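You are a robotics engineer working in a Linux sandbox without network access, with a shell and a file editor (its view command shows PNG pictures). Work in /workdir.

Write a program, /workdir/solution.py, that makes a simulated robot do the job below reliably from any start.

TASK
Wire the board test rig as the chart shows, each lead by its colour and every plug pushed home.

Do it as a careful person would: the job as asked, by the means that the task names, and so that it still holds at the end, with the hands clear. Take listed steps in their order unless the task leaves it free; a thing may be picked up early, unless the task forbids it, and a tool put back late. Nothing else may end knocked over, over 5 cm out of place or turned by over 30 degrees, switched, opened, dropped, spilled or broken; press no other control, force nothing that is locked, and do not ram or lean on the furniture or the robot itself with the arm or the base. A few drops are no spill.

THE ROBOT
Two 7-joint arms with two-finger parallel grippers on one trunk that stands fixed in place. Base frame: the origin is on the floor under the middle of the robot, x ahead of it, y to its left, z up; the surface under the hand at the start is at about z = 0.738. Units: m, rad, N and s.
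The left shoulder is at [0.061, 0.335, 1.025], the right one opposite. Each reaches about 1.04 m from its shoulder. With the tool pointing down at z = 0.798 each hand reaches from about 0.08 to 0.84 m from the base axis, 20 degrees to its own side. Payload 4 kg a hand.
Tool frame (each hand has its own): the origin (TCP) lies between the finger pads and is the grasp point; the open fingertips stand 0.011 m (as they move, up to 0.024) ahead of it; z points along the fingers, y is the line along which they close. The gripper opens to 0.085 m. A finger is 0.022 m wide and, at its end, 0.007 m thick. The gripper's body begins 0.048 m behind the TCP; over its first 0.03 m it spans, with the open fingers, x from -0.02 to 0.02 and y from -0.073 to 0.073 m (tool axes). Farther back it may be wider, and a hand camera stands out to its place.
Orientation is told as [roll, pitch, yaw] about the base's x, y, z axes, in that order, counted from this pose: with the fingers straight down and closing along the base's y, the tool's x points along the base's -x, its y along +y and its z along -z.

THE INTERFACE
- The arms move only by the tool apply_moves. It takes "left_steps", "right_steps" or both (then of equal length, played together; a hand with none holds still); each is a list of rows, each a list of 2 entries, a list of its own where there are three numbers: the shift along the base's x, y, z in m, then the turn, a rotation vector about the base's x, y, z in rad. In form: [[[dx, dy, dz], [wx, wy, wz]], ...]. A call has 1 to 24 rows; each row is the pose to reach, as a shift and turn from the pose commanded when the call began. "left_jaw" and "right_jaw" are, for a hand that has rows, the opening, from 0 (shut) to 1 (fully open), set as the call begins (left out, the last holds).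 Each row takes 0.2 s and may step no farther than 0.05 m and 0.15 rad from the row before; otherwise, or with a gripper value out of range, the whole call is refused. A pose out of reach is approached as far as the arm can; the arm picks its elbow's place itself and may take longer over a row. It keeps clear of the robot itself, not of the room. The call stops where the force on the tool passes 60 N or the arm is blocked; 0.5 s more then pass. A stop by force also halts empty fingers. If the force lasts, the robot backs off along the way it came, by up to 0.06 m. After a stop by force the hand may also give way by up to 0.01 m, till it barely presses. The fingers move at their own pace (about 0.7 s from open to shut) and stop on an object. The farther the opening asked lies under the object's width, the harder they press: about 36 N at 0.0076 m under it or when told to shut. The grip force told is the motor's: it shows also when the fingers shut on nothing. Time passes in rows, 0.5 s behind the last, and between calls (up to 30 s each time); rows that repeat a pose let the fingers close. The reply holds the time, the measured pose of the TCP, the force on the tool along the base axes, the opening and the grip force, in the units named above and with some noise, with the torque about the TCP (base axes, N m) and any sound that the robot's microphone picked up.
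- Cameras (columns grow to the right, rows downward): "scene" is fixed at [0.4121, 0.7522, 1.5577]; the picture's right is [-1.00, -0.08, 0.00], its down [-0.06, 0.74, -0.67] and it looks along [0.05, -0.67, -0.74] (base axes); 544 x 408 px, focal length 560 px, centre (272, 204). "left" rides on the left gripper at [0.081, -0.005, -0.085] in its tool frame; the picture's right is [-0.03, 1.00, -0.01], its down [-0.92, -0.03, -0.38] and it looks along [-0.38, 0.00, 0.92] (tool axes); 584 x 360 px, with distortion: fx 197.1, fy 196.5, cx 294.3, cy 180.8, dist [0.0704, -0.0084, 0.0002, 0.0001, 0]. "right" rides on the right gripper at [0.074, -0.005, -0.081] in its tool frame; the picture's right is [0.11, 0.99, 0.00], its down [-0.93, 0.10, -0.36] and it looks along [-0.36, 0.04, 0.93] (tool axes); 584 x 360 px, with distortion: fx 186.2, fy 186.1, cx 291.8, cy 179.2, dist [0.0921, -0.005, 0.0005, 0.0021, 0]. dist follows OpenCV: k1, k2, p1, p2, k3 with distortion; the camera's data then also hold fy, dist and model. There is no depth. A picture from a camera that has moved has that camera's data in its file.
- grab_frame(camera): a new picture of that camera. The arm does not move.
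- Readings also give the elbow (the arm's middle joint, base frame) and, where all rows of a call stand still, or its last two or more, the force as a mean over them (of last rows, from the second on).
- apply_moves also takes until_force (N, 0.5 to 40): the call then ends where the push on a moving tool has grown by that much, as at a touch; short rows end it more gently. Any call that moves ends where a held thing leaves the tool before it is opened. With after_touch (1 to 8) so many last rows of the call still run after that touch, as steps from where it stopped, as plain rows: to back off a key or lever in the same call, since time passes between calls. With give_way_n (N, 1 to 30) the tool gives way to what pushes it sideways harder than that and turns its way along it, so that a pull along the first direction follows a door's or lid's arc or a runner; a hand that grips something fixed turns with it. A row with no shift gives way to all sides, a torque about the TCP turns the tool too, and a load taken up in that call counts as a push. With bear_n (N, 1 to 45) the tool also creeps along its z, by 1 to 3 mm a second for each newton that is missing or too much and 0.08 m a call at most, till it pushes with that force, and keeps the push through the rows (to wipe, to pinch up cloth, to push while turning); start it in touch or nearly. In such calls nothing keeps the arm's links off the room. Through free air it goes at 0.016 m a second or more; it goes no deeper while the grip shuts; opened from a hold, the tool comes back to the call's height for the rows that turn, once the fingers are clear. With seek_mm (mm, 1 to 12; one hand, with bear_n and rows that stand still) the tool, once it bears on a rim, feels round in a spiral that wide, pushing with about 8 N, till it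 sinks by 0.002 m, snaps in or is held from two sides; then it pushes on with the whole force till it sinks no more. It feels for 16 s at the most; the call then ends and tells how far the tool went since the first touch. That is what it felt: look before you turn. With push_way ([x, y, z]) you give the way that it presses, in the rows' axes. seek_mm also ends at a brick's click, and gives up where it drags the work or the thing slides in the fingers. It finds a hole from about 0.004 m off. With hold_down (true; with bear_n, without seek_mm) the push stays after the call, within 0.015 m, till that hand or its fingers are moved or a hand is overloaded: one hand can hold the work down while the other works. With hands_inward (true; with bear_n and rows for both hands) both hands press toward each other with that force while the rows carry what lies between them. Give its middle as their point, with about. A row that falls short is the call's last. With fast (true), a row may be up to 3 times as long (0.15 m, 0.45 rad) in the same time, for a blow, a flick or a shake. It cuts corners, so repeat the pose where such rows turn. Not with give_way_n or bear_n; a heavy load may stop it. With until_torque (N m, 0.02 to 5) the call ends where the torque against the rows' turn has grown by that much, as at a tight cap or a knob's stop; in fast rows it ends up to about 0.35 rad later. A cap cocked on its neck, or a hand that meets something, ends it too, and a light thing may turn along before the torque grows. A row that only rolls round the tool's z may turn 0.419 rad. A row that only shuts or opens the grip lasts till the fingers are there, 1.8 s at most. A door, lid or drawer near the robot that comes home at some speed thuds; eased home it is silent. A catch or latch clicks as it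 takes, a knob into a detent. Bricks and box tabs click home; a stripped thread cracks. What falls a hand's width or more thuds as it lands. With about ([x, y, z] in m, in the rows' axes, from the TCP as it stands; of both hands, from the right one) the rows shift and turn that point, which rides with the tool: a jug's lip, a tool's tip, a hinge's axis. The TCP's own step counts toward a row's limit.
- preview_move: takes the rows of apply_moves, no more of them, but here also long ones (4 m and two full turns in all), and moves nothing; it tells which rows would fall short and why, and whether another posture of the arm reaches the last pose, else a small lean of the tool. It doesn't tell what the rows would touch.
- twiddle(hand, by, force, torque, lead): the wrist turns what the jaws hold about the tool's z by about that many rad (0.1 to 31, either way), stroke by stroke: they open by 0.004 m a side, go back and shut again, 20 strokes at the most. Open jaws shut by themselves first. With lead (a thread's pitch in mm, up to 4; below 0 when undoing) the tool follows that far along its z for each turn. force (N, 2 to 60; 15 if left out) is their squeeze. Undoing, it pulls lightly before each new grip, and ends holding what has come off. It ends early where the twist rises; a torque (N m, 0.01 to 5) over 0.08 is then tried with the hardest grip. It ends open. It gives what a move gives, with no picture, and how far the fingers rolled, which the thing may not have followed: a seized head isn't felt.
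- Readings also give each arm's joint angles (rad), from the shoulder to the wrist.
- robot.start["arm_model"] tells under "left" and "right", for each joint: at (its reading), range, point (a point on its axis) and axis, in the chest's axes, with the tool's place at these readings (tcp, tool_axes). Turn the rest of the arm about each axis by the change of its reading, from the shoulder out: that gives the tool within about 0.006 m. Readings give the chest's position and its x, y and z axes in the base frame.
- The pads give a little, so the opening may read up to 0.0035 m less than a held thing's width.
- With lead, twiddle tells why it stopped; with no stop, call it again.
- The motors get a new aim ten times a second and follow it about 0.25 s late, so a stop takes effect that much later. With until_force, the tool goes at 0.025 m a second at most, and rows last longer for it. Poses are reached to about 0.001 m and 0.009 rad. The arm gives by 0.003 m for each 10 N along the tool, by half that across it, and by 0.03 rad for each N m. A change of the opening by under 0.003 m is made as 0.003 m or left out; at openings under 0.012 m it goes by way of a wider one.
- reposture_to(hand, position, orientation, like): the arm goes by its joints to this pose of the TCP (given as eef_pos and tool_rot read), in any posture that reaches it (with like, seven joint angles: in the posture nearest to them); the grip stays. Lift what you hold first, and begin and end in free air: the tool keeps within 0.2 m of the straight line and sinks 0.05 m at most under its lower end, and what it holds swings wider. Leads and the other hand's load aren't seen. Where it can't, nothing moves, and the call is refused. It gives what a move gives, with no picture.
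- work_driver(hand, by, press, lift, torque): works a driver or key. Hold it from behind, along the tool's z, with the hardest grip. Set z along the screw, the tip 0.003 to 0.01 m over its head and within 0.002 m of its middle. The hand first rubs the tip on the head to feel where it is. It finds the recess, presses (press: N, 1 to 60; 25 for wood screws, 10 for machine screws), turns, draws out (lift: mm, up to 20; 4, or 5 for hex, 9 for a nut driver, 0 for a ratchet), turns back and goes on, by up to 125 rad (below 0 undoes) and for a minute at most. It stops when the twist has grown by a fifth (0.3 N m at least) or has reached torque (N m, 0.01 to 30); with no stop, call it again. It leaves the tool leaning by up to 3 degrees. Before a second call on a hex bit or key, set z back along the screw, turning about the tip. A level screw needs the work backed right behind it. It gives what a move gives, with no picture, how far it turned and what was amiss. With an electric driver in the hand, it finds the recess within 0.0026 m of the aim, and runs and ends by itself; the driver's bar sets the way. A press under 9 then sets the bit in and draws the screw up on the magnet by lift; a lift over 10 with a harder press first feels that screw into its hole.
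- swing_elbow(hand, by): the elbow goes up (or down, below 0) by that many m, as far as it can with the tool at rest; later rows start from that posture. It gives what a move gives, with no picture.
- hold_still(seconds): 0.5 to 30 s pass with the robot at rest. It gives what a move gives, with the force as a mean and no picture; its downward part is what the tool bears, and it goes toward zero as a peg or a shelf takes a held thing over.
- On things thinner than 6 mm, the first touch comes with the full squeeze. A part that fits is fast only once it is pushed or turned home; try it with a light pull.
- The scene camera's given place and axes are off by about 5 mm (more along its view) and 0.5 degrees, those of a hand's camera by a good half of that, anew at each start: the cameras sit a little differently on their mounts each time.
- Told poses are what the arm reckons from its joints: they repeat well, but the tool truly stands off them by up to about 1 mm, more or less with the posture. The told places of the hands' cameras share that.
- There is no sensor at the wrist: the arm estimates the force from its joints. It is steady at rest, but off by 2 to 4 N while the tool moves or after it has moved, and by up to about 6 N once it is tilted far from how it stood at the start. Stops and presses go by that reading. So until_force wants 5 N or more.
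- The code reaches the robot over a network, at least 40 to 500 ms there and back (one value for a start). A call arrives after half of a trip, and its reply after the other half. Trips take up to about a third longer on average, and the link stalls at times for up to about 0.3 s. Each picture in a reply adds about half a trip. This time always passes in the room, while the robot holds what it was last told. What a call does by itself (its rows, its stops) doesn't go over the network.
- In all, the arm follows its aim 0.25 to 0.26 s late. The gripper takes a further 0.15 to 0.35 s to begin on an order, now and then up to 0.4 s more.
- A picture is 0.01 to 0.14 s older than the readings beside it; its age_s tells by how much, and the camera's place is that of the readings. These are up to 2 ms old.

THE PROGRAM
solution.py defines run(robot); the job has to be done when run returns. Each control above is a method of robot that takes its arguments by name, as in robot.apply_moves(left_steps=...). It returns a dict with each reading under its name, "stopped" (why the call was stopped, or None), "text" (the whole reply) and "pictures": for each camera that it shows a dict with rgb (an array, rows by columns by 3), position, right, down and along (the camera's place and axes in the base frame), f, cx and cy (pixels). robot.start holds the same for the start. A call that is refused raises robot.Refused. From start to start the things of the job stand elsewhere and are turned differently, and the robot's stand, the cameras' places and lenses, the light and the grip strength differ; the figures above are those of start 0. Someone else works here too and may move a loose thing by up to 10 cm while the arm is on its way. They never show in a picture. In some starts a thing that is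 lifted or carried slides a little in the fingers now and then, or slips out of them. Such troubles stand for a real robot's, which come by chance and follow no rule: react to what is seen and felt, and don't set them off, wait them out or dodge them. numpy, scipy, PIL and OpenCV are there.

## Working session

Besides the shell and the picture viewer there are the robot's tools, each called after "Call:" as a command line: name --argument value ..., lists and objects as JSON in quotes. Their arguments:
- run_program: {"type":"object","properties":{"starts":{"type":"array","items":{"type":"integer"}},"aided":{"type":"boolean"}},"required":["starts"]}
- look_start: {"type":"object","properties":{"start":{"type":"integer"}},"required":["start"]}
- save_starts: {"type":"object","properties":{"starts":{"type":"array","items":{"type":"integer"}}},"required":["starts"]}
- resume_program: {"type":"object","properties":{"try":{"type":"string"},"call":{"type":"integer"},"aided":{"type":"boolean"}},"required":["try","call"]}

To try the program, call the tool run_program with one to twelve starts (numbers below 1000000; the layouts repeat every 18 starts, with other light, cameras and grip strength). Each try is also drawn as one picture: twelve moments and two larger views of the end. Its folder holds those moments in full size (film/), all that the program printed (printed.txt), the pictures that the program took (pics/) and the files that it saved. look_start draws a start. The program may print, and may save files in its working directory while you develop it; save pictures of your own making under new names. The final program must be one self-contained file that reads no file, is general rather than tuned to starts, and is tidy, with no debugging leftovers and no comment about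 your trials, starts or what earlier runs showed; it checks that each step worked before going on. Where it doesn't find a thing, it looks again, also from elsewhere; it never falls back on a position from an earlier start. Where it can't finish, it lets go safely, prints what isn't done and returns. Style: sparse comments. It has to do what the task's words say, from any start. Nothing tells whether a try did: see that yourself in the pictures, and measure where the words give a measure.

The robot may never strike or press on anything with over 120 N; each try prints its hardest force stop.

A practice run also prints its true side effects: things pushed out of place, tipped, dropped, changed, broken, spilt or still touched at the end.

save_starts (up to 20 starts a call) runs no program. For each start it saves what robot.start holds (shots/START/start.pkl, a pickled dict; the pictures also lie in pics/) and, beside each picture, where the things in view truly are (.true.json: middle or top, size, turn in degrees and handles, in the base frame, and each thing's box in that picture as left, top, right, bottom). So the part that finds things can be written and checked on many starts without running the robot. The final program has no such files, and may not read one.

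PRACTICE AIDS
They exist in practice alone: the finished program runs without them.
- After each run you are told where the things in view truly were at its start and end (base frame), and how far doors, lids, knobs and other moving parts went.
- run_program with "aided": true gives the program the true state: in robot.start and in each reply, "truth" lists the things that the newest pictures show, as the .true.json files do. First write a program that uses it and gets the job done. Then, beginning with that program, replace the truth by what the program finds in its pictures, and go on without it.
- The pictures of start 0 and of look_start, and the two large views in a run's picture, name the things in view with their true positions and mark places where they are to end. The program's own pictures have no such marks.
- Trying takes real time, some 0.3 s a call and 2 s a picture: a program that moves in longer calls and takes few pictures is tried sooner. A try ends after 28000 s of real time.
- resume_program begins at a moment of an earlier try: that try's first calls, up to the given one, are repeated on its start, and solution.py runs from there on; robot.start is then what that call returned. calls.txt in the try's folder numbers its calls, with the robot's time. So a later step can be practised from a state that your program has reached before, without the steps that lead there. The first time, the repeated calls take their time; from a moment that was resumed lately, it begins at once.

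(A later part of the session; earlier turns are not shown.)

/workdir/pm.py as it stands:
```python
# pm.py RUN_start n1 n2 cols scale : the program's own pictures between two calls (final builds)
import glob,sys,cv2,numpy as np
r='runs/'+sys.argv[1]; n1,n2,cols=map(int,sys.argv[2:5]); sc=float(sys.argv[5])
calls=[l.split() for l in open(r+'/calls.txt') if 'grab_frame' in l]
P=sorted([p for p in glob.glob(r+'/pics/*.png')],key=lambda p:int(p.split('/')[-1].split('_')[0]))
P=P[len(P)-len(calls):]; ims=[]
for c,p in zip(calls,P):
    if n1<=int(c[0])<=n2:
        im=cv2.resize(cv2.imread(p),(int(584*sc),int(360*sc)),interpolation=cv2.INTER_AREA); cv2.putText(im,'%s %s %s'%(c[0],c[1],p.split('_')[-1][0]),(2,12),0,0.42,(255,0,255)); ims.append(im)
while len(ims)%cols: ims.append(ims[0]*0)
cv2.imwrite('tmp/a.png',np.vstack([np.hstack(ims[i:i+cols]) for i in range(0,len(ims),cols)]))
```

View /workdir/tmp/a.png

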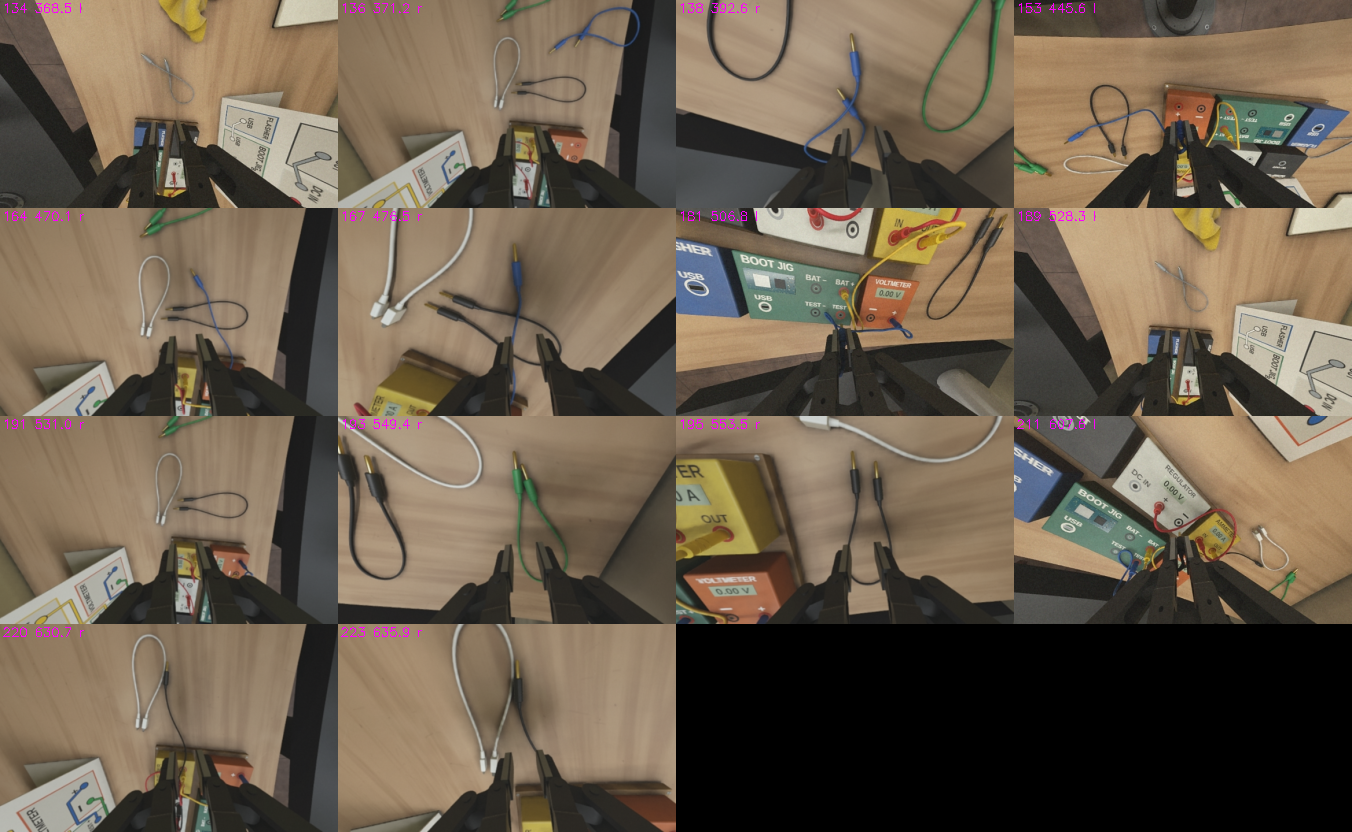

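```bash
cd /workdir && python3 pm.py 061_start408 236 250 3 0.6 && cp tmp/a.png tmp/b.png && python3 pm.py 061_start408 375 423 4 0.58 && python3 -c "
import cv2,numpy as np
a=cv2.imread('tmp/a.png');b=cv2.imread('tmp/b.png')[:216]
b=np.hstack([b,np.zeros((216,a.shape[1]-b.shape[1],3),'uint8')])
cv2.imwrite('tmp/a.png',np.vstack([b,a]))"; cat src/e_plugs.py
```

```text
from d_motion import *

# Lengths of body and pin, width and height as it lies, and the pin's width (m).
Kind = namedtuple("Kind", "name body pin width height pin_width")
BANANA = Kind("banana", 0.026, 0.017, 0.0096, 0.0096, 0.004)
BARREL = Kind("barrel", 0.026, 0.010, 0.0100, 0.0100, 0.0055)
USB_KINDS = [Kind("wide", 0.024, 0.009, 0.016, 0.0085, 0.012), Kind("wide", 0.024, 0.009, 0.0085, 0.016, 0.0045),
             Kind("slim", 0.022, 0.0065, 0.012, 0.0065, 0.0083), Kind("slim", 0.022, 0.0065, 0.0065, 0.012, 0.0025)]
CORD = Kind("cord", 0.0, 0.0, 0.0034, 0.0034, 0.0)
# The leads' log colours against the bench's wood, less the part that goes with the colour of the regulator's pale top.
TINTS = {"white": (0.23, -0.01, -0.01), "grey": (-0.08, -0.04, -0.09), "black": (-0.74, -0.02, -0.03), "red": (-0.45, 0.72, 0.37),
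         "yellow": (-0.16, 0.11, 0.84), "green": (-0.43, -0.58, 0.07), "blue": (-0.35, -0.29, -0.6)}
TINT_WEIGHTS = np.float32([1, 3, 2])

# The middle of the body, the direction of the pin, and how well it matched.
Plug = namedtuple("Plug", "colour kind centre axis score")


def kinds_of(colour):
    return {"grey": [BARREL], "white": USB_KINDS}.get(colour, [BANANA])


def look_alikes(colour):
    return ["white", "grey"] if colour in ("white", "grey") else [colour]


def crosswise(kind):
    """The same plug, turned a quarter round its pin."""
    return USB_KINDS[USB_KINDS.index(kind) ^ 1] if kind in USB_KINDS else kind


def disc(radius):
    return cv2.getStructuringElement(cv2.MORPH_ELLIPSE, (2 * radius + 1, 2 * radius + 1))


class Ground:
    """What a picture shows of the bench's top, as contrast against the bare wood."""

    def __init__(self, view, room):
        self.view, self.table, rig, rays = view, room.rig.table, room.rig, view.all_rays()
        self.tints = {colour: (0.7 * room.pale + tint) * TINT_WEIGHTS for colour, tint in TINTS.items()}
        points, height = view.on_plane(rays, rig.table), view.pos[2] - rig.table
        chart = np.array([[0, -CHART_WIDTH / 2, 0], [CHART_DEPTH, CHART_WIDTH / 2, 0.02]])
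        self.valid = (view.past_fingers(rays) & past_rig(view, rig, rays) & (room.on_bench(points) > 0.004)
                      & ~hits_box(room.chart, chart, view.pos, rays, 0.01)
                      & (np.linalg.norm(points - view.pos, axis=-1) < min(0.5, 2.2 * height)))
        colour = log_colour(view.rgb)
        smooth = cv2.blur(colour, (3, 3))
        wood = np.median(smooth[self.valid], 0) if self.valid.any() else 0
        coloured = self.valid & (np.linalg.norm((smooth - wood) * [0, 3, 2], axis=-1) > 0.6)
        radius = round(0.016 * view.f[0] / height)
        self.bulky = cv2.dilate(cv2.erode(coloured.astype(np.float32), disc(radius)), disc(2 * radius))
        self.valid &= self.bulky == 0
        for weights, limit, size in (((0.4, 3, 2), 0.55, 41), (TINT_WEIGHTS, 0.33, 21)):
            odd = ~self.valid | (np.linalg.norm((smooth - wood) * np.float32(weights), axis=-1) > limit)
            bare = (1 - cv2.dilate(odd.astype(np.float32), disc(2)))[..., None]
            wood = (spread(smooth * bare, size) + 0.01 * wood) / (spread(bare, size)[..., None] + 0.01)
        self.contrast = (colour - wood) * TINT_WEIGHTS * self.valid[..., None]

    def sample(self, points):
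        contrast, seen = self.view.sample(points, self.contrast)
        seen &= self.view.sample(points, self.valid.astype(np.float32))[0] > 0.99
        return contrast * seen[..., None], seen


class RigGround(Ground):
    """What has come to lie on the rig's top, in the tints that it would have on the bench."""

    def __init__(self, view, room):
        super().__init__(view, room)
        rig, top, rays = room.follow_rig(view) or room.rig, room.rig_top, view.all_rays()
        places = rig.local(view.on_plane(rays, rig.top))[..., :2] * 1000
        cells, matt = np.float32(places[..., ::-1] + [170, 100]).clip(-9, 999), box_distance(places - SHINY_PATCH[0], SHINY_PATCH[1]) > 0
        bare, low, high, known = [cv2.remap(image, cells, None, cv2.INTER_LINEAR) for image in
                                  (top.image, cv2.erode(top.image, disc(2)), cv2.dilate(top.image, disc(2)), np.float32(top.known))]
        self.table, self.valid, colour = rig.top, view.past_fingers(rays) & (known > 0.99) & matt, log_colour(view.rgb)
        colour -= np.median((colour - bare)[self.valid], 0) if self.valid.any() else 0
        same = np.float32(self.valid & (np.linalg.norm((colour - bare) * TINT_WEIGHTS, axis=-1) < 0.35))
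        colour -= spread((colour - bare) * same[..., None], 21) / (spread(same, 21)[..., None] + 0.01)
        wood = np.median(top.image[124:194, 104:224], (0, 1)) - room.pale
        change, tints = (colour - colour.clip(low, high)) * TINT_WEIGHTS, np.float32(list(self.tints.values()))
        shares = np.array([share_of(change, tint + (wood - bare) * TINT_WEIGHTS) for tint in tints])
        nearest = np.linalg.norm((colour - wood) * TINT_WEIGHTS - tints[:, None, None], axis=-1) + 9 * (shares < 0.35)
        self.contrast = np.where(shares.max(0)[..., None] < 0.35, 0.5 * change, tints[nearest.argmin(0)]) * self.valid[..., None]


def spread(image, size):
    return cv2.blur(cv2.blur(image, (size, size)), (size, size))


def share_of(contrast, tint):
    """How much of each pixel has this tint."""
    tint = np.float32(tint)
    size = np.linalg.norm(tint, axis=-1).clip(0.2)
    part = (contrast * tint).sum(-1) / size ** 2
    stray = np.linalg.norm(contrast - part[..., None] * tint, axis=-1) / (0.25 + 0.45 * size * part.clip(0, 1))
    return (part.clip(0, 1.5) * np.exp(-stray ** 4)).astype(np.float32)


def outline(kind, along, across, slant=(0.0, 0.0)):
    """A plug's picture and the weight of each place in it, seen at a slant along and across it."""
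    def ramp(x):
        return np.clip(0.5 + x / 0.002, 0, 1)

    boxy = kind.width != kind.height
    half = kind.width / 2 if not boxy else (kind.width * np.cos(slant[1]) + kind.height * abs(np.sin(slant[1]))) / 2
    across = np.abs(across)
    bulge = kind.height / 2 * abs(np.tan(slant[0])) * (1 if boxy else np.sqrt(np.clip(1 - (across / half) ** 2, 0, 1)))
    behind, ahead = -along - kind.body / 2, along - kind.body / 2
    body = ramp(half - across) * ramp(bulge - np.maximum(ahead, behind))
    tail = (along < 0) * ramp(0.0017 + 0.0012 * ramp(0.008 - behind) - across)
    pin = (along > 0) * ramp(kind.pin - ahead) * ramp(kind.pin_width / 2 - across)
    weight = (across < half + 0.003) & (behind < 0.018) & (ahead < 0.021)
    weight &= (across < 0.006) | (np.maximum(behind, ahead) < 0.006)
    return np.maximum.reduce([body, tail, (0.6 if boxy else 0.2) * pin]).astype(np.float32), weight.astype(np.float32)


def likeness(image, shape, weight):
    """Correlation of a picture with a shape at every place; faint patterns count for little."""
    weight = weight / weight.sum()
    shape = shape - (shape * weight).sum()
    mean, square = cv2.filter2D(image, -1, weight), cv2.filter2D(image ** 2, -1, weight)
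    return cv2.filter2D(image, -1, shape * weight) / np.sqrt((square - mean ** 2 + 0.01) * (shape ** 2 * weight).sum())


def heading(axis):
    return np.arctan2(axis[1], axis[0])


def spot_plugs(ground, colour):
    """Rough places of this colour's plugs in one picture."""
    step, found = 0.0015, []
    grid = plane_grid(np.array([*ground.view.pos[:2], ground.table + 0.005]), 0.36, 0.36, step)
    share = share_of(ground.sample(grid)[0], ground.tints[colour])
    thick = cv2.GaussianBlur(cv2.erode(share, disc(1)), (0, 0), 2.5) - cv2.blur(share, (21, 21))
    peaks = np.argwhere((thick == cv2.dilate(thick, disc(4))) & (thick > 0.06))
    offsets = np.mgrid[-24:25, -24:25].transpose(1, 2, 0) * step
    turns_tried = np.radians(np.arange(0, 360, 10.0))
    shapes = [(kind, turn, outline(kind, *(offsets @ rot_z(turn)[:2, :2]).transpose(2, 0, 1)))
              for kind in kinds_of(colour)[:3] for turn in turns_tried if len(peaks)]
    for i, j in sorted(peaks, key=lambda at: -thick[tuple(at)])[:7]:
        patch = cv2.getRectSubPix(share, (65, 65), (float(j), float(i)))
        scores = np.array([likeness(patch, *shape)[24:41, 24:41] for _, _, shape in shapes])
        for _ in range(2):
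            k, a, b = np.unravel_index(scores.argmax(), scores.shape)
            kind, turn, _ = shapes[k]
            if scores[k, a, b] > 0.45:
                found.append(Plug(colour, kind, grid[i, j] + [(a - 8) * step, (b - 8) * step, 0], rot_z(turn)[:, 0], scores[k, a, b]))
            scores[:, np.abs((np.mgrid[:17, :17].transpose(1, 2, 0) - [a, b]) @ rot_z(turn)[:2, 1]) < 5] = 0
    return found


def match_plug(ground, plug, reach):
    """The plug moved and turned across the line of sight to where it matches the picture best."""
    step, ray = 0.0006, unit(plug.centre - ground.view.pos)
    across = unit(np.cross(ray, plug.axis))
    slant = np.arcsin(np.clip([ray @ plug.axis, across[2]], -0.8, 0.8))
    a, b = np.mgrid[-60:61, -24:25] * step
    shape, weight = outline(plug.kind, a, b, slant)
    core = ground.sample(plug.centre + a[46:75, 21:28, None] * plug.axis + b[46:75, 21:28, None] * across)[0]
    tint, usual = np.median(core, (0, 1)) + 1e-6, ground.tints[plug.colour]
    n = round(reach / step)
    a, b = np.mgrid[-60 - n:61 + n, -24 - n:25 + n] * step
    turns_tried, results = np.linspace(-0.15, 0.15, 7), []
    for turn in turns_tried:
        u, v = np.array([[np.cos(turn), np.sin(turn)], [-np.sin(turn), np.cos(turn)]]) @ [plug.axis, across]
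        share = share_of(ground.sample(plug.centre + a[..., None] * u + b[..., None] * v)[0], tint)
        at, score = peak(likeness(share, shape, weight)[60:-60, 24:-24])
        results.append((score, plug.centre + (at - n) * step @ [u, v]))
    scores = np.array([score for score, _ in results])
    k = scores.argmax()
    turn = turns_tried[k]
    if 0 < k < 6 and scores[k - 1:k + 2].min() > 0:
        turn += 0.025 * (scores[k - 1] - scores[k + 1]) / min(scores[k - 1] - 2 * scores[k] + scores[k + 1], -1e-9)
    hue = np.arccos(np.clip(unit(tint) @ unit(usual), -1, 1))
    depth = np.log(np.linalg.norm(tint) / np.linalg.norm(usual))
    return plug._replace(centre=results[k][1], axis=plug.axis * np.cos(turn) + across * np.sin(turn),
                         score=scores[k] - 0.6 * hue ** 2 - 0.35 * depth ** 2)


def laid_flat(ground, plug):
    """The plug put back on the bench along the line of sight."""
    rays = plug.centre + np.outer([-0.01, 0.01], plug.axis) - ground.view.pos
    ends = ground.view.on_plane(rays, ground.table + plug.kind.height / 2)
    return plug._replace(centre=ends.mean(0), axis=unit(ends[1] - ends[0]))


def overlap(a, b):
    gap = b.centre - a.centre
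    return abs(gap @ a.axis) < 0.02 and abs(np.cross(a.axis, gap)[2]) < 0.007


def refit(ground, plug, reach, colours):
    """The best match near a plug, of any of these colours and their kinds, either way round."""
    tries = [laid_flat(ground, plug._replace(colour=colour, kind=kind, axis=sign * plug.axis))
             for colour in colours for kind in kinds_of(colour) for sign in (1, -1)]
    return laid_flat(ground, max((match_plug(ground, one, reach) for one in tries), key=lambda one: one.score))


def clutter(ground, points, colours):
    """Which points of a grid are taken by things of these colours, and which are hidden."""
    contrast, seen = ground.sample(points)
    return np.max([share_of(contrast, ground.tints[colour]) for colour in colours], 0) > 0.45, ~seen


def finger_room(ground, plug, doubt):
    """How crowded it is where the fingers come down beside a plug, with doubt for hidden parts, and their best opening."""
    options = []
    for play, cost in ((0.007, 0.0), (0.004, 0.02)):
        across = plug.kind.width / 2 + np.arange(0.0035, play + 0.008, 0.001)
        along = plug.kind.body / 2 + np.arange(-0.011, 0.016, 0.001)
        points = (plug.centre + along[:, None, None] * plug.axis
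                  + np.concatenate([across, -across])[:, None] * np.cross(UP, plug.axis))
        taken, hidden = clutter(ground, points, ground.tints)
        taken |= np.linalg.norm(ground.sample(points)[0], axis=-1) > 0.3
        options.append((taken.mean() + doubt * hidden.mean() + cost, plug.kind.width + 2 * play))
    return min(options)


def find_plugs(ground, colours):
    """The plugs that lie on the bench in a picture, clearest first."""
    found = [refit(ground, rough, 0.005, look_alikes(colour)) for colour in colours for rough in spot_plugs(ground, colour)]
    kept = []
    for plug in sorted(found, key=lambda plug: -plug.score):
        wanted = sum(known.colour == plug.colour for known in kept) < 2
        if wanted and plug.score > 0.63 and not any(overlap(known, plug) for known in kept):
            kept.append(plug)
    return [plug for plug in kept if plug.colour in colours]


def plug_near(ground, guess):
    """The best match for a plug that was seen from elsewhere."""
    near = [plug for plug in find_plugs(ground, [guess.colour]) if np.linalg.norm(plug.centre - guess.centre) < 0.015]
    return max([refit(ground, guess, 0.008, [guess.colour]), *near], key=lambda plug: plug.score)


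def find_cords(ground, colour):
    """Places where a cord of this hue lies by itself."""
    grid = plane_grid(np.array([*ground.view.pos[:2], ground.table + CORD.height / 2]), 0.25, 0.25, 0.001)
    contrast, seen = ground.sample(grid)
    share, strength = share_of(contrast, ground.tints[colour]), np.linalg.norm(contrast, axis=-1) + ~seen
    turns_tried, scores = np.radians(np.arange(0, 180, 7.5)), []
    for turn in turns_tried:
        along, across, _ = np.abs(plane_grid(0, 0.025, 0.025, 0.001) @ rot_z(turn)).astype(np.float32).transpose(2, 0, 1)
        weight = np.float32((along < 0.018) & (across < 0.014))
        beside = weight * (across > 0.004)
        scores.append(likeness(share, np.exp(-(across / 0.0025) ** 2), weight) - cv2.filter2D(strength, -1, beside / beside.sum()))
    best, turn, found = np.max(scores, 0), turns_tried[np.argmax(scores, 0)], []
    for i, j in np.argwhere((best == cv2.dilate(best, disc(8))) & (best > 0.55)):
        axis = rot_z(turn[i, j])[:, 0]
        tint = ground.sample(grid[i, j] + np.linspace(-0.015, 0.015, 20)[:, None, None] * axis)[0].mean((0, 1))
        if max(ground.tints, key=lambda name: tint @ unit(ground.tints[name])) in look_alikes(colour):
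            found.append(Plug(colour, CORD, grid[i, j], axis, best[i, j]))
    return found


def pointed(cord, way):
    return cord._replace(axis=cord.axis * np.copysign(1, cord.axis @ way))


def free_piece(ground, guess, most_crowding, plugs=()):
    """The plug or piece of cord nearest to a guess that has room for the fingers, clear of these plugs; None if none is close by."""
    pieces = find_cords(ground, guess.colour) if guess.kind is CORD else find_plugs(ground, [guess.colour])
    for piece in sorted(pieces, key=lambda piece: np.linalg.norm(piece.centre - guess.centre)):
        piece = pointed(piece, guess.axis)
        if (np.linalg.norm(piece.centre - guess.centre) < 0.035 and finger_room(ground, piece, 0.08)[0] < most_crowding
                and all(np.linalg.norm(piece.centre - plug.centre) > 0.033 for plug in plugs)):
            return piece
    return None
```

View /workdir/tmp/a.png

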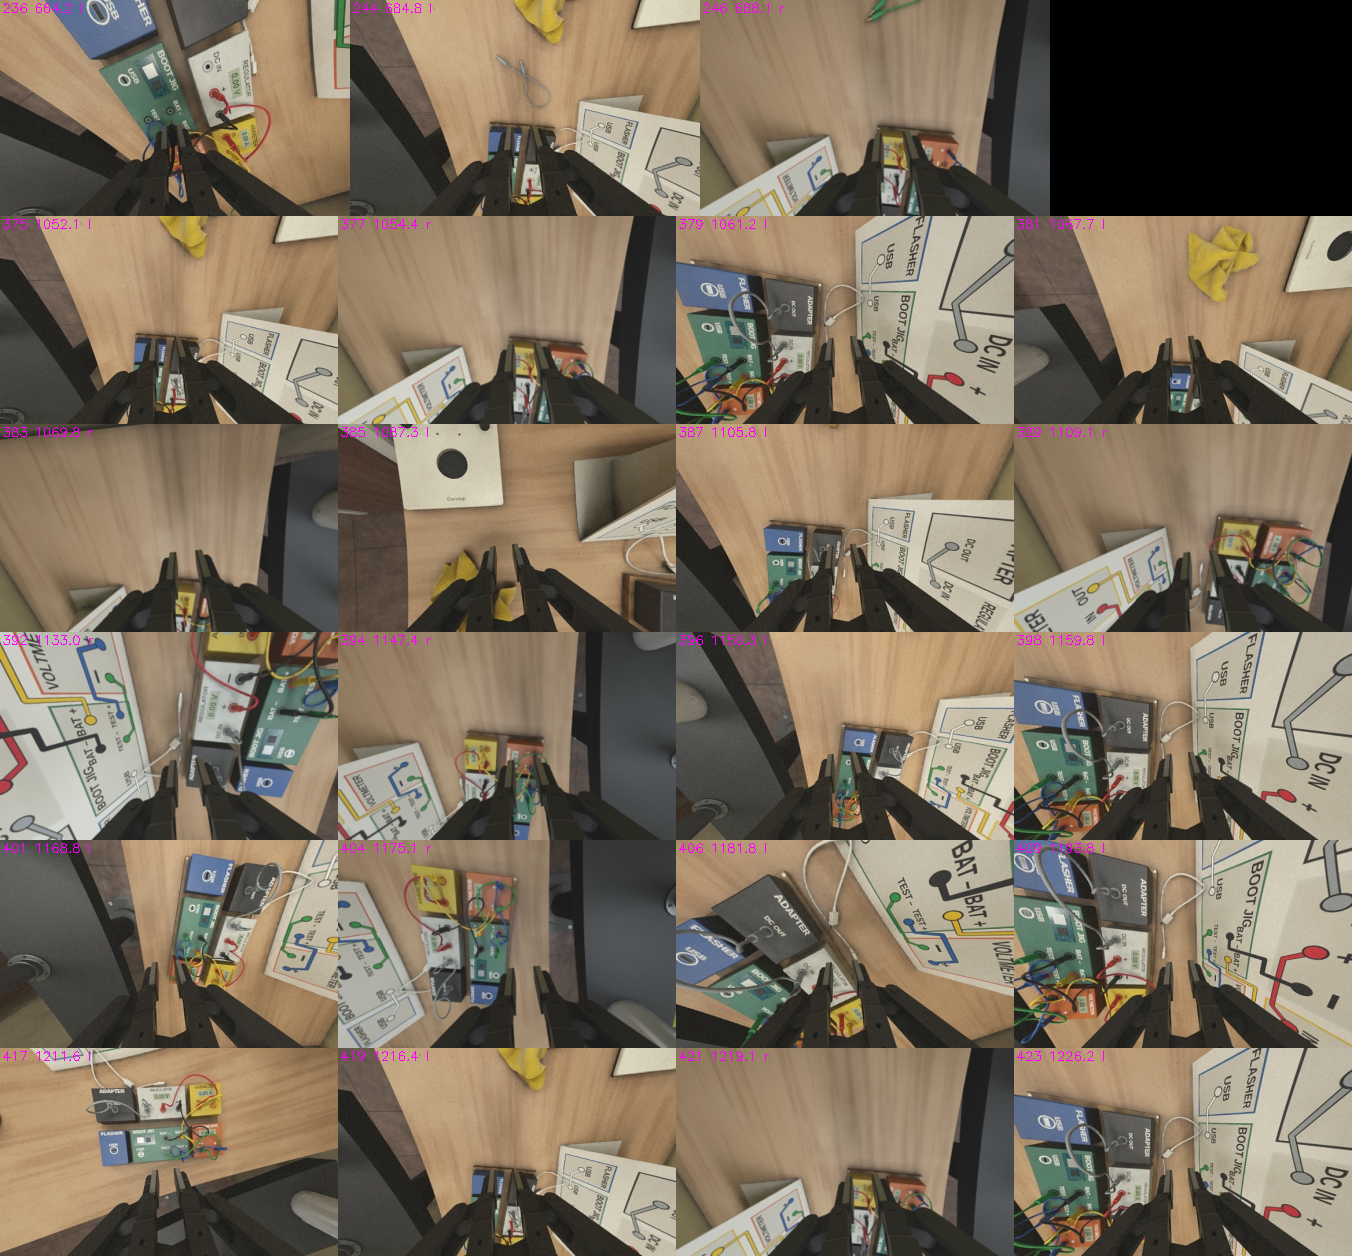

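```bash
cd /workdir
sed -n 1,330p src/g_hands.py
```

```text
from f_survey import *

HANG = 0.37  # from a held plug down to the tip of the lead's loose end
PINCH = 0.0085  # how much of a plug's body the picking hand holds
BEARINGS = np.array([0.0173, 0.0114, 0.0061])  # how far from home a banana plug meets its socket's top, throat and spring
LIGHT_PULL, FIRM_PULL = 7, 16  # N; the rig has to be held against the firm one
LEANS = (0, 0.22, 0.44)  # of the hand against a plug that it pushes; leaning, it reaches farther
FIRM_PUSH = {"bear_n": 45, "give_way_n": 2}
LOOP_HEIGHT = 0.21  # no cord that is plugged in at both ends reaches a hand this high over the rig
STRIDES = ((0.055, 0.01), (0.01, 0.03), (-0.055, 0.01))  # of the rig's end from where it stood: away from a catch, and inward
DRAW = 0.7  # the slope at which a cord is drawn from under the board

# A plug in a hand: the front of its body in the tool's axes, and the tool's pitch at which its pin points down.
Hold = namedtuple("Hold", "hand kind nose lean")


def pinched(hand, kind):
    """Held from above by the front of its body, the pin on the camera's side."""
    clearance = -0.0004 if kind is CORD else 0.0007
    return Hold(hand, kind, np.array([PINCH - FINGER_HALF, 0, FINGER_END - kind.height / 2 + clearance]), -np.pi / 2)


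def held_lengthwise(hand, kind, lean):
    """Held from behind by the rest of its body."""
    out = PINCH + 0.002 + FINGER_HALF * np.sin(lean)
    return Hold(hand, kind, np.array([-out * np.sin(lean), 0, FINGER_END + out * np.cos(lean)]), lean)


def nose_of(plug):
    return plug.centre + plug.axis * plug.kind.body / 2


def at_height(point, z):
    return np.array([point[0], point[1], z])


def both_ways(yaw, goal):
    turn = wrap(goal - yaw)
    return yaw + turn, yaw + turn - np.copysign(2 * np.pi, turn)


def withdrawn(aim):
    return shifted(aim, aim_axes(aim) @ [0.01, 0, -0.1])


def offering(hold, point, yaw):
    """The aim that holds a plug out from the side, its rear tipped toward the robot so that the cord droops that way."""
    return aim_at(point, hold.nose, yaw, -1.4, 0.6 * SIDES[hold.hand])


def taking(hold, point, offer):
    """The way in to a plug that is held out; closing across the other hand's grip sets the plug straight."""
    ahead, over, beyond = aim_axes(offer).T
    over = over * np.sign(over[2])
    yaw, pitch, roll = angles_of(np.column_stack([over, np.cross(ahead, over), ahead]), np.pi)
    at = aim_at(point, hold.nose, yaw, pitch + hold.lean, roll)
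    above = shifted(at, 0.06 * over - 0.04 * ahead)
    return shifted(above, 0.06 * beyond + 0.015 * UP), above, shifted(at, -0.012 * ahead), at


class Hands:
    """Picks plugs off the bench, passes them from hand to hand and pushes them home."""

    def __init__(self, body):
        self.body, self.room, self.hold, self.seated = body, body.room, None, {}
        self.catches, self.strides, self.rig_stood = 0, cycle(STRIDES), body.room.rig

    def check_hold(self, hold):
        """A flat plug that lay askew may be held across its corners."""
        width, kind = self.body.width(hold.hand), hold.kind
        if not kind.width - (0.0028 if kind is CORD else 0.0013) < width < kind.width + (0.0026 if kind.width > kind.height else 0.0013):
            raise Trouble("the %s hand doesn't hold it as it should" % hold.hand)

    def holding(self):
        return self.hold is not None and self.body.width(self.hold.hand) > 0.0005

    def draws(self, hold, plug, grip):
        """(cost, aims) that draw the cord out along the plug, if it may run under the rig's board."""
        rig, line = self.room.rig, nose_of(plug) - np.outer(np.linspace(0, 0.2, 21), plug.axis)
        near = line[self.room.from_board(line) < np.linspace(0.015, 0.05, 21)]
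        if not len(near):
            return []
        outward, found = rig.axes[:, 1] * np.sign(rig.local(plug.centre)[1]), []
        for cost, way in ((0, plug.axis + outward), (0.2, outward), (0.4, plug.axis)):
            yaw, slope = both_ways(grip[3], heading(way) + np.pi)[0], unit(way) * np.cos(DRAW) + UP * np.sin(DRAW)
            found.append((cost, [aim_at(near[0] + length * slope, hold.nose, yaw, DRAW)
                                 for length in (max(np.linalg.norm(line[0] - near[0]), 0.08), 0.36)]))
        return found

    def meets(self, giver, anchor):
        """(cost, place) for passing a plug on, best first: so high that its lead hangs free, or near the lead's other end."""
        rig, found = self.room.rig, []
        handy = np.array([self.body.arms[giver].shoulder[0] + 0.47, rig.centre[1], 0])
        for ahead, aside in product((0, -0.08, 0.08), (0, -0.05, 0.05, -0.1, 0.1, 0.15)):
            by = np.array([ahead, SIDES[giver] * aside, 0])
            place = rig.centre + by + (HANG + 0.03) * UP if anchor is None else anchor + by + [0.05, -0.05 * SIDES[giver], 0.19]
            found.append((2 * np.linalg.norm((place - handy)[:2]) + 40 * (anchor is not None) * by @ by, place))
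        return sorted(found, key=lambda meet: meet[0])

    def lifts(self, hold, start, anchor=None, draws=()):
        """Costs and paths up, till the lead hangs free or toward its other end's socket, and on to the other hand."""
        rig, up, found = self.room.rig, raised(start, 0.06), []
        if anchor is None:
            aside = np.copysign(0.29, rig.local(start[:3])[1])
            tops = [rig.centre + self.room.bench.axes @ [x, aside, HANG] for x in (0.02, -0.06, -0.13)]
        else:
            tops = [at_height(anchor + share * (start[:3] - anchor), rig.top + 0.16) for share in (0.6, 0.3)]
        meet = self.meets(hold.hand, anchor)[0][1]
        meets = list(product((meet, meet - [0, 0.05 * SIDES[hold.hand], 0]), (0, -0.5, 0.5)))
        for (i, top), yaw, pitch in product(enumerate(tops), both_ways(start[3], GIVING_YAW[hold.hand]), (0, -0.4, -0.8)):
            high, offers = aim_at(top, hold.nose, yaw, pitch), [offering(hold, place, yaw + turn) for place, turn in meets]
            for (cost, aims), offer in product([*draws, (2 * bool(draws), [up, (2 * up + high) / 3])], offers):
                found.append((cost + 0.05 * i, [raised(start, 0.03), *aims, high, offer, withdrawn(offer)]))
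        return zip(*found)

    def ways_up(self, anchor, hold, plug, grip):
        return self.lifts(hold, grip, anchor, self.draws(hold, plug, grip) if anchor is None else [])

    def ways_aside(self, shifts, hold, cord, grip):
        return zip(*[(cost, [raised(grip, 0.035), shifted(grip, by + 0.035 * UP), shifted(grip, by + 0.003 * UP)]) for cost, by in shifts])

    def ways_off(self, hold, piece, grip):
        return zip(*[(back, [raised(grip, 0.12), shifted(grip, [-back, 0, HANG])]) for back in (0, 0.06, 0.12)])

    def close_view(self, hand, plug, ways):
        """Looks straight down on a plug, if the hand can take it and go on by one of the ways."""
        body, hold = self.body, pinched(hand, plug.kind)
        grip = aim_at(nose_of(plug), hold.nose, heading(plug.axis) + np.pi)
        view = aim_at(nose_of(plug) + 0.14 * UP, body.eyes[hand], grip[3])
        if self.room.from_board(view[:3]) < 0.06:
            view[2] = max(view[2], self.room.rig.top + 0.07)
        costs, paths = ways(hold, plug, grip)
        plans = body.plan(hand, [[view, raised(grip, view[2] - grip[2]), grip, *path] for path in paths], costs)
        if not plans:
            return None
        body.start_best(plans, jaw=0.025)
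        return (RigGround if plug.centre[2] > self.room.rig.top else Ground)(body.look(hand), self.room)

    def pinch(self, hand, plug, opening, kinds, ways):
        """Takes a plug or a cord of one of these kinds where it lies; tells the aim of the grip and the best way on."""
        body, hold, now = self.body, pinched(hand, plug.kind), self.body.aims[hand]
        grip = aim_at(nose_of(plug), hold.nose, both_ways(now[3], heading(plug.axis) + np.pi)[0])
        above = raised(grip, now[2] - grip[2])
        costs, paths = ways(hold, plug, grip)
        path = paths[body.choose(hand, [[above, grip, *path] for path in paths], np.array(costs))]
        body.travel(hand, above, raised(grip, 0.022), jaw=opening, step=0.03)
        body.travel(hand, grip, step=0.005)
        if body.force(hand)[2] > 16:
            raise Trouble("a finger came down on something")
        body.grip(hand, 0)
        kind = min(kinds, key=lambda kind: abs(kind.width - body.width(hand)))
        pos, axes = body.pose(hand)
        nose = (nose_of(plug) + (kind.height - plug.kind.height) / 2 * UP - pos) @ axes
        hold = hold._replace(kind=kind, nose=nose * [1, 0, 1])
        self.check_hold(hold)
        self.hold = hold
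        return grip, path

    def pick(self, hand, plug, opening, anchor):
        grip, lift = self.pinch(hand, plug, opening, kinds_of(plug.colour), partial(self.ways_up, anchor))
        if anchor is not None:
            self.body.travel(hand, *lift[:4], step=0.03)
        elif not self.pull(LIGHT_PULL, *lift[:4]):
            self.free_lead(grip)
            raise Trouble("the pull that freed it may have turned the plug in the fingers")

    def drag(self, hand, cord, opening, shifts):
        """Moves a cord by the best of these (cost, shift) pairs; tells the shift."""
        grip, path = self.pinch(hand, cord, opening, [CORD], partial(self.ways_aside, shifts))
        self.body.travel(hand, *path, step=0.015)
        self.let_go(hand)
        return (path[-1] - grip)[:3]

    def lift_off(self, hand, piece, opening):
        """Lifts a lead off the rig by any piece of it."""
        grip, path = self.pinch(hand, piece, opening, [CORD, *kinds_of(piece.colour)], self.ways_off)
        if not self.pull(LIGHT_PULL, *path):
            self.body.move(hand, raised(grip, 0.02), step=0.015)
            self.let_go(hand)
            raise Trouble("it is caught on the rig")

    def pull(self, force, *aims):
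        """Lifts a lead on with care; tells whether it came along."""
        came = self.body.feel(self.hold.hand, force, *aims)
        self.check_hold(self.hold)
        return came

    def free_lead(self, grip):
        """Draws out a lead that is caught under the board while the other hand lifts the rig, or else lays its plug back."""
        body, hold, rig, back = self.body, self.hold, self.room.rig, (raised(grip, 0.04), raised(grip, 0.013))
        edge, outward = rig.world(np.clip(rig.local(grip[:3]), *BOARD_BOX)), rig.axes[:, 1] * SIDES[hold.hand]
        outs = [aim_at(edge + 0.27 * (np.cos(slope) * rot_z(turn) @ outward + np.sin(slope) * UP), hold.nose, grip[3], pitch)
                for slope, turn, pitch in product((0.5, 0.9), (0, -0.5, 0.5), (0.4, 0))]
        costs, lifts = self.lifts(hold, grip, None, [(0.05 * i, [back[0], out]) for i, out in enumerate(outs)])
        helper = other(hold.hand)
        try:
            body.travel(hold.hand, *back, step=0.015)
            with self.rig_held(helper, SIDES[hold.hand]) as gripped:
                lift, start = lifts[body.choose(hold.hand, [lift[:4] for lift in lifts], np.array(costs))], body.aims[helper]
                for height, tilt in ((0.022, -0.15 * rot_z(start[3])[:, 0] @ rig.axes[:, 1]), (0.026, 0)):
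                    heave = [*0.003 * outward[:2], height, 0, 0, tilt] if gripped else [0, 0, -0.018, 0, 0, 0]
                    body.move(helper, *np.linspace(body.aims[helper], start + heave, 8))
                    if self.pull(FIRM_PULL, *lift[:4]):
                        return
            raise Trouble("its cord is caught under the rig")
        except Trouble:
            jammed = np.linalg.norm(body.aims[hold.hand][:3] - edge) > 0.25
            if self.holding():
                body.move(hold.hand, *[shifted(aim, 0.04 * jammed * outward) for aim in back], step=0.015)
            self.let_go(hold.hand)
            self.catches += 2 if jammed else 1
            if self.catches >= 2:
                self.step_rig(hold.hand, edge)
            raise

    def step_rig(self, hand, catch):
        """Lifts the rig's end so high that a cord falls off its foot, and sets it down a little aside."""
        body, side, (away, inward), self.catches = self.body, SIDES[hand], next(self.strides), 0
        with self.rig_held(hand, side) as gripped:
            rig, up = self.room.rig, raised(body.aims[hand], 0.048)
            if np.linalg.norm(rig.centre - self.rig_stood.centre) > 0.05:
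                self.rig_stood = rig
            ahead = -away * np.sign(rig.local(catch)[0])
            goal = Rig(*self.rig_stood.world([ahead / 2, -side * inward, 0]), self.rig_stood.yaw - side * ahead / 0.32)
            over = [*goal.world(rig.local(up[:3])), up[3] + goal.yaw - rig.yaw, *up[4:]]
            if gripped:
                body.move(hand, *[up] * 8, over, raised(over, -0.05), step=0.003)

    @contextmanager
    def rig_held(self, hand, side):
        """Holds one end of the rig by the module that the fingers can span; tells whether they got round it."""
        body, rig = self.body, self.room.rig
        x0, x1 = np.divide(MODULES["adapter" if side > 0 else "ammeter"][0][:2], 1000)
        reaches = [(0.157, 0)] * (side == SIDES[hand]) + [(0.157, 0.3), (0.157, 0.45), (0.14, 0.45), (0.14, 0.6), (0.125, 0.65)]
        options = [(np.array([(x0 + x1) / 2, side * y, -0.018]), rig.yaw + np.pi + sign * side * np.pi / 2, sign * pitch)
                   for y, pitch in reaches for sign in (-1, 1)]
        grips = [aim_at(rig.world(place), OPEN_TIPS, yaw, pitch) for place, yaw, pitch in options]
        plans = body.plan(hand, [[raised(grip, 0.07), raised(grip, 0.025)] for grip in grips], 0.1 * np.arange(len(grips)))
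        place, yaw, pitch = options[body.start_best(plans, jaw=FULL_OPENING).index]
        seen = self.room.follow_rig(body.look(hand)) or rig
        for play in (0, 0.0015, -0.0015, 0.003, -0.003):
            aim = aim_at(seen.world(place + [play, 0, 0]), OPEN_TIPS, yaw + seen.yaw - rig.yaw, pitch)
            body.travel(hand, raised(aim, 0.03), step=0.02)
            if body.move(hand, aim, until_force=12) or body.aims[hand][2] < aim[2] + 0.007:
                body.grip(hand, 0)
                break
        start = body.aims[hand]
        try:
            yield x1 - x0 - 0.005 < body.width(hand) < FULL_OPENING - 0.0003
        finally:
            self.leave_rig(hand, start)

    def leave_rig(self, hand, grip):
        """Sets the rig down and lets go; comes down again if the fingers bind on the module."""
        body = self.body
        for _ in range(4):
            pos, axes = body.pose(hand)
            low = np.array([*pos[:2], grip[2], angles_of(axes, grip[3])[0], *grip[4:]])
            body.move(hand, low, step=0.004)
            body.grip(hand, FULL_OPENING)
            if body.feel(hand, 10, raised(low, 0.035)):
                break
        self.shed_cords(hand)
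        park(body, hand, self.room.rig.centre)

    def layings(self, hold, yaw, socket, place, poses):
        """Paths that set a lead's hanging end down, for (turn from the arm's line, pitch) poses of the hand."""
        inward, paths = unit(at_height(self.room.rig.socket(socket) - place, 0)), []
        yaw = both_ways(yaw, heading(self.body.arms[hold.hand].shoulder - place))[0]
        for turn, pitch in poses:
            top = (place - (0.04 + 0.03 * pitch) * rot_z(yaw + turn)[:, 0]
                   + (0.24 + 0.045 * pitch + hold.kind.body + hold.kind.pin) * UP)
            points = [top + 0.02 * inward + 0.12 * UP, top + 0.02 * (UP - inward), top + 0.08 * inward - 0.06 * UP]
            paths.append([aim_at(point, hold.nose, yaw + turn, pitch + hold.lean) for point in points])
        return paths

    def lay_out(self, spots):
        """Sets the lead's hanging end down at one of the (cost, socket, place) spots; tells the place."""
        yaw, poses = self.body.aims[self.hold.hand][3], list(product((0, -0.6, 0.6, -1.3, 1.3), (0, 0.45, 0.85, 1.2)))
        paths = [path for _, socket, place in spots for path in self.layings(self.hold, yaw, socket, place, poses)]
        best = self.body.choose(self.hold.hand, paths, np.repeat([spot[0] for spot in spots], len(poses)))
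        self.body.travel(self.hold.hand, paths[best][0], step=0.03, swinging=True)
        self.body.travel(self.hold.hand, *paths[best][1:])
        return spots[best // len(poses)][2]

    def socket_yaws(self, kind, yaw):
        """The yaws round the given one at which a hand can seat this kind of plug."""
        if kind not in USB_KINDS:
            return yaw + np.radians(np.arange(-120, 121, 30))
        slot = self.room.rig.yaw + np.pi / 2 * (kind.width < kind.height)
        return [turn for flip in (0, np.pi) for turn in both_ways(yaw, slot + flip) if abs(turn - yaw) < 4]

    def deliveries(self, hold, yaw, socket, slack):
        """(cost, path) to the socket, such that the cord's slack comes down to one side; a straight arm pushes badly."""
        goal, found = self.room.rig.socket(socket), []
        tip, aside, low = goal + hold.kind.pin * UP, at_height(slack, 0), min(slack[2], 0.05)
        for turn in self.socket_yaws(hold.kind, yaw):
            home = aim_at(goal, hold.nose, turn, hold.lean)
            cost = 60 * max(0.035 - self.body.spare_reach(hold.hand, home), 0) - 0.4 * unit(aside) @ rot_z(turn)[:, 0]
            over = raised(home, hold.kind.pin + low)
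            found += [(cost + 0.6 * (1 - share), [aim_at(tip + share * aside + slack[2] * UP, hold.nose, turn, hold.lean + 0.25),
                                                  shifted(over, share * aside), over, home]) for share in (1, 0.5, 0)]
        return found

    def hold_out(self, socket, slack, spot, anchor):
        """Holds the plug out where the other hand can take it and deliver it; gives that hand's plans and holds."""
        body, giving = self.body, self.hold
        taker, now = other(giving.hand), body.aims[giving.hand]
        holds = [held_lengthwise(taker, crosswise(giving.kind), lean) for lean in LEANS]
        facing = both_ways(now[3], GIVING_YAW[giving.hand])[0]
        meets = list(product(self.meets(giving.hand, anchor), (0, -0.5, 0.5)))
        aims = [offering(giving, place, facing + turn) for (_, place), turn in meets]
        costs = np.array([cost + 0.2 * abs(turn) + body.ease(taker, taking(holds[0], place, aim)[0])
                          for ((cost, place), turn), aim in zip(meets, aims)])
        for limit in (3, 3.5, 4, 5, np.inf, np.inf):
            best = body.choose(giving.hand, [[aim, withdrawn(aim)] for aim in aims], costs)
            body.travel(giving.hand, aims[best])
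            (pos, axes), options = body.pose(giving.hand), []
            for hold in holds:
                way = taking(hold, pos + axes @ giving.nose, aims[best])
                yaw = way[0][3]
                detours = [[]] if spot is None else self.layings(hold, yaw, socket, spot, [(-0.6, 0.45), (0.6, 0.45), (0, 1.2)])
                options += [(hold, cost + 2 * hold.lean, [*way, *detour, *path])
                            for detour in detours for cost, path in self.deliveries(hold, yaw, socket, slack)]
            plans = body.plan(taker, [option[2] for option in options], [option[1] for option in options], rival=False)
            if any(plan.cost < limit for plan in plans):
                return plans, [option[0] for option in options]
            costs += np.exp(-np.linalg.norm((aims - aims[best]) / [0.1, 0.1, 0.1, 1, 1, 1], axis=1))
        raise Trouble("the hands find no place to pass the plug")
```

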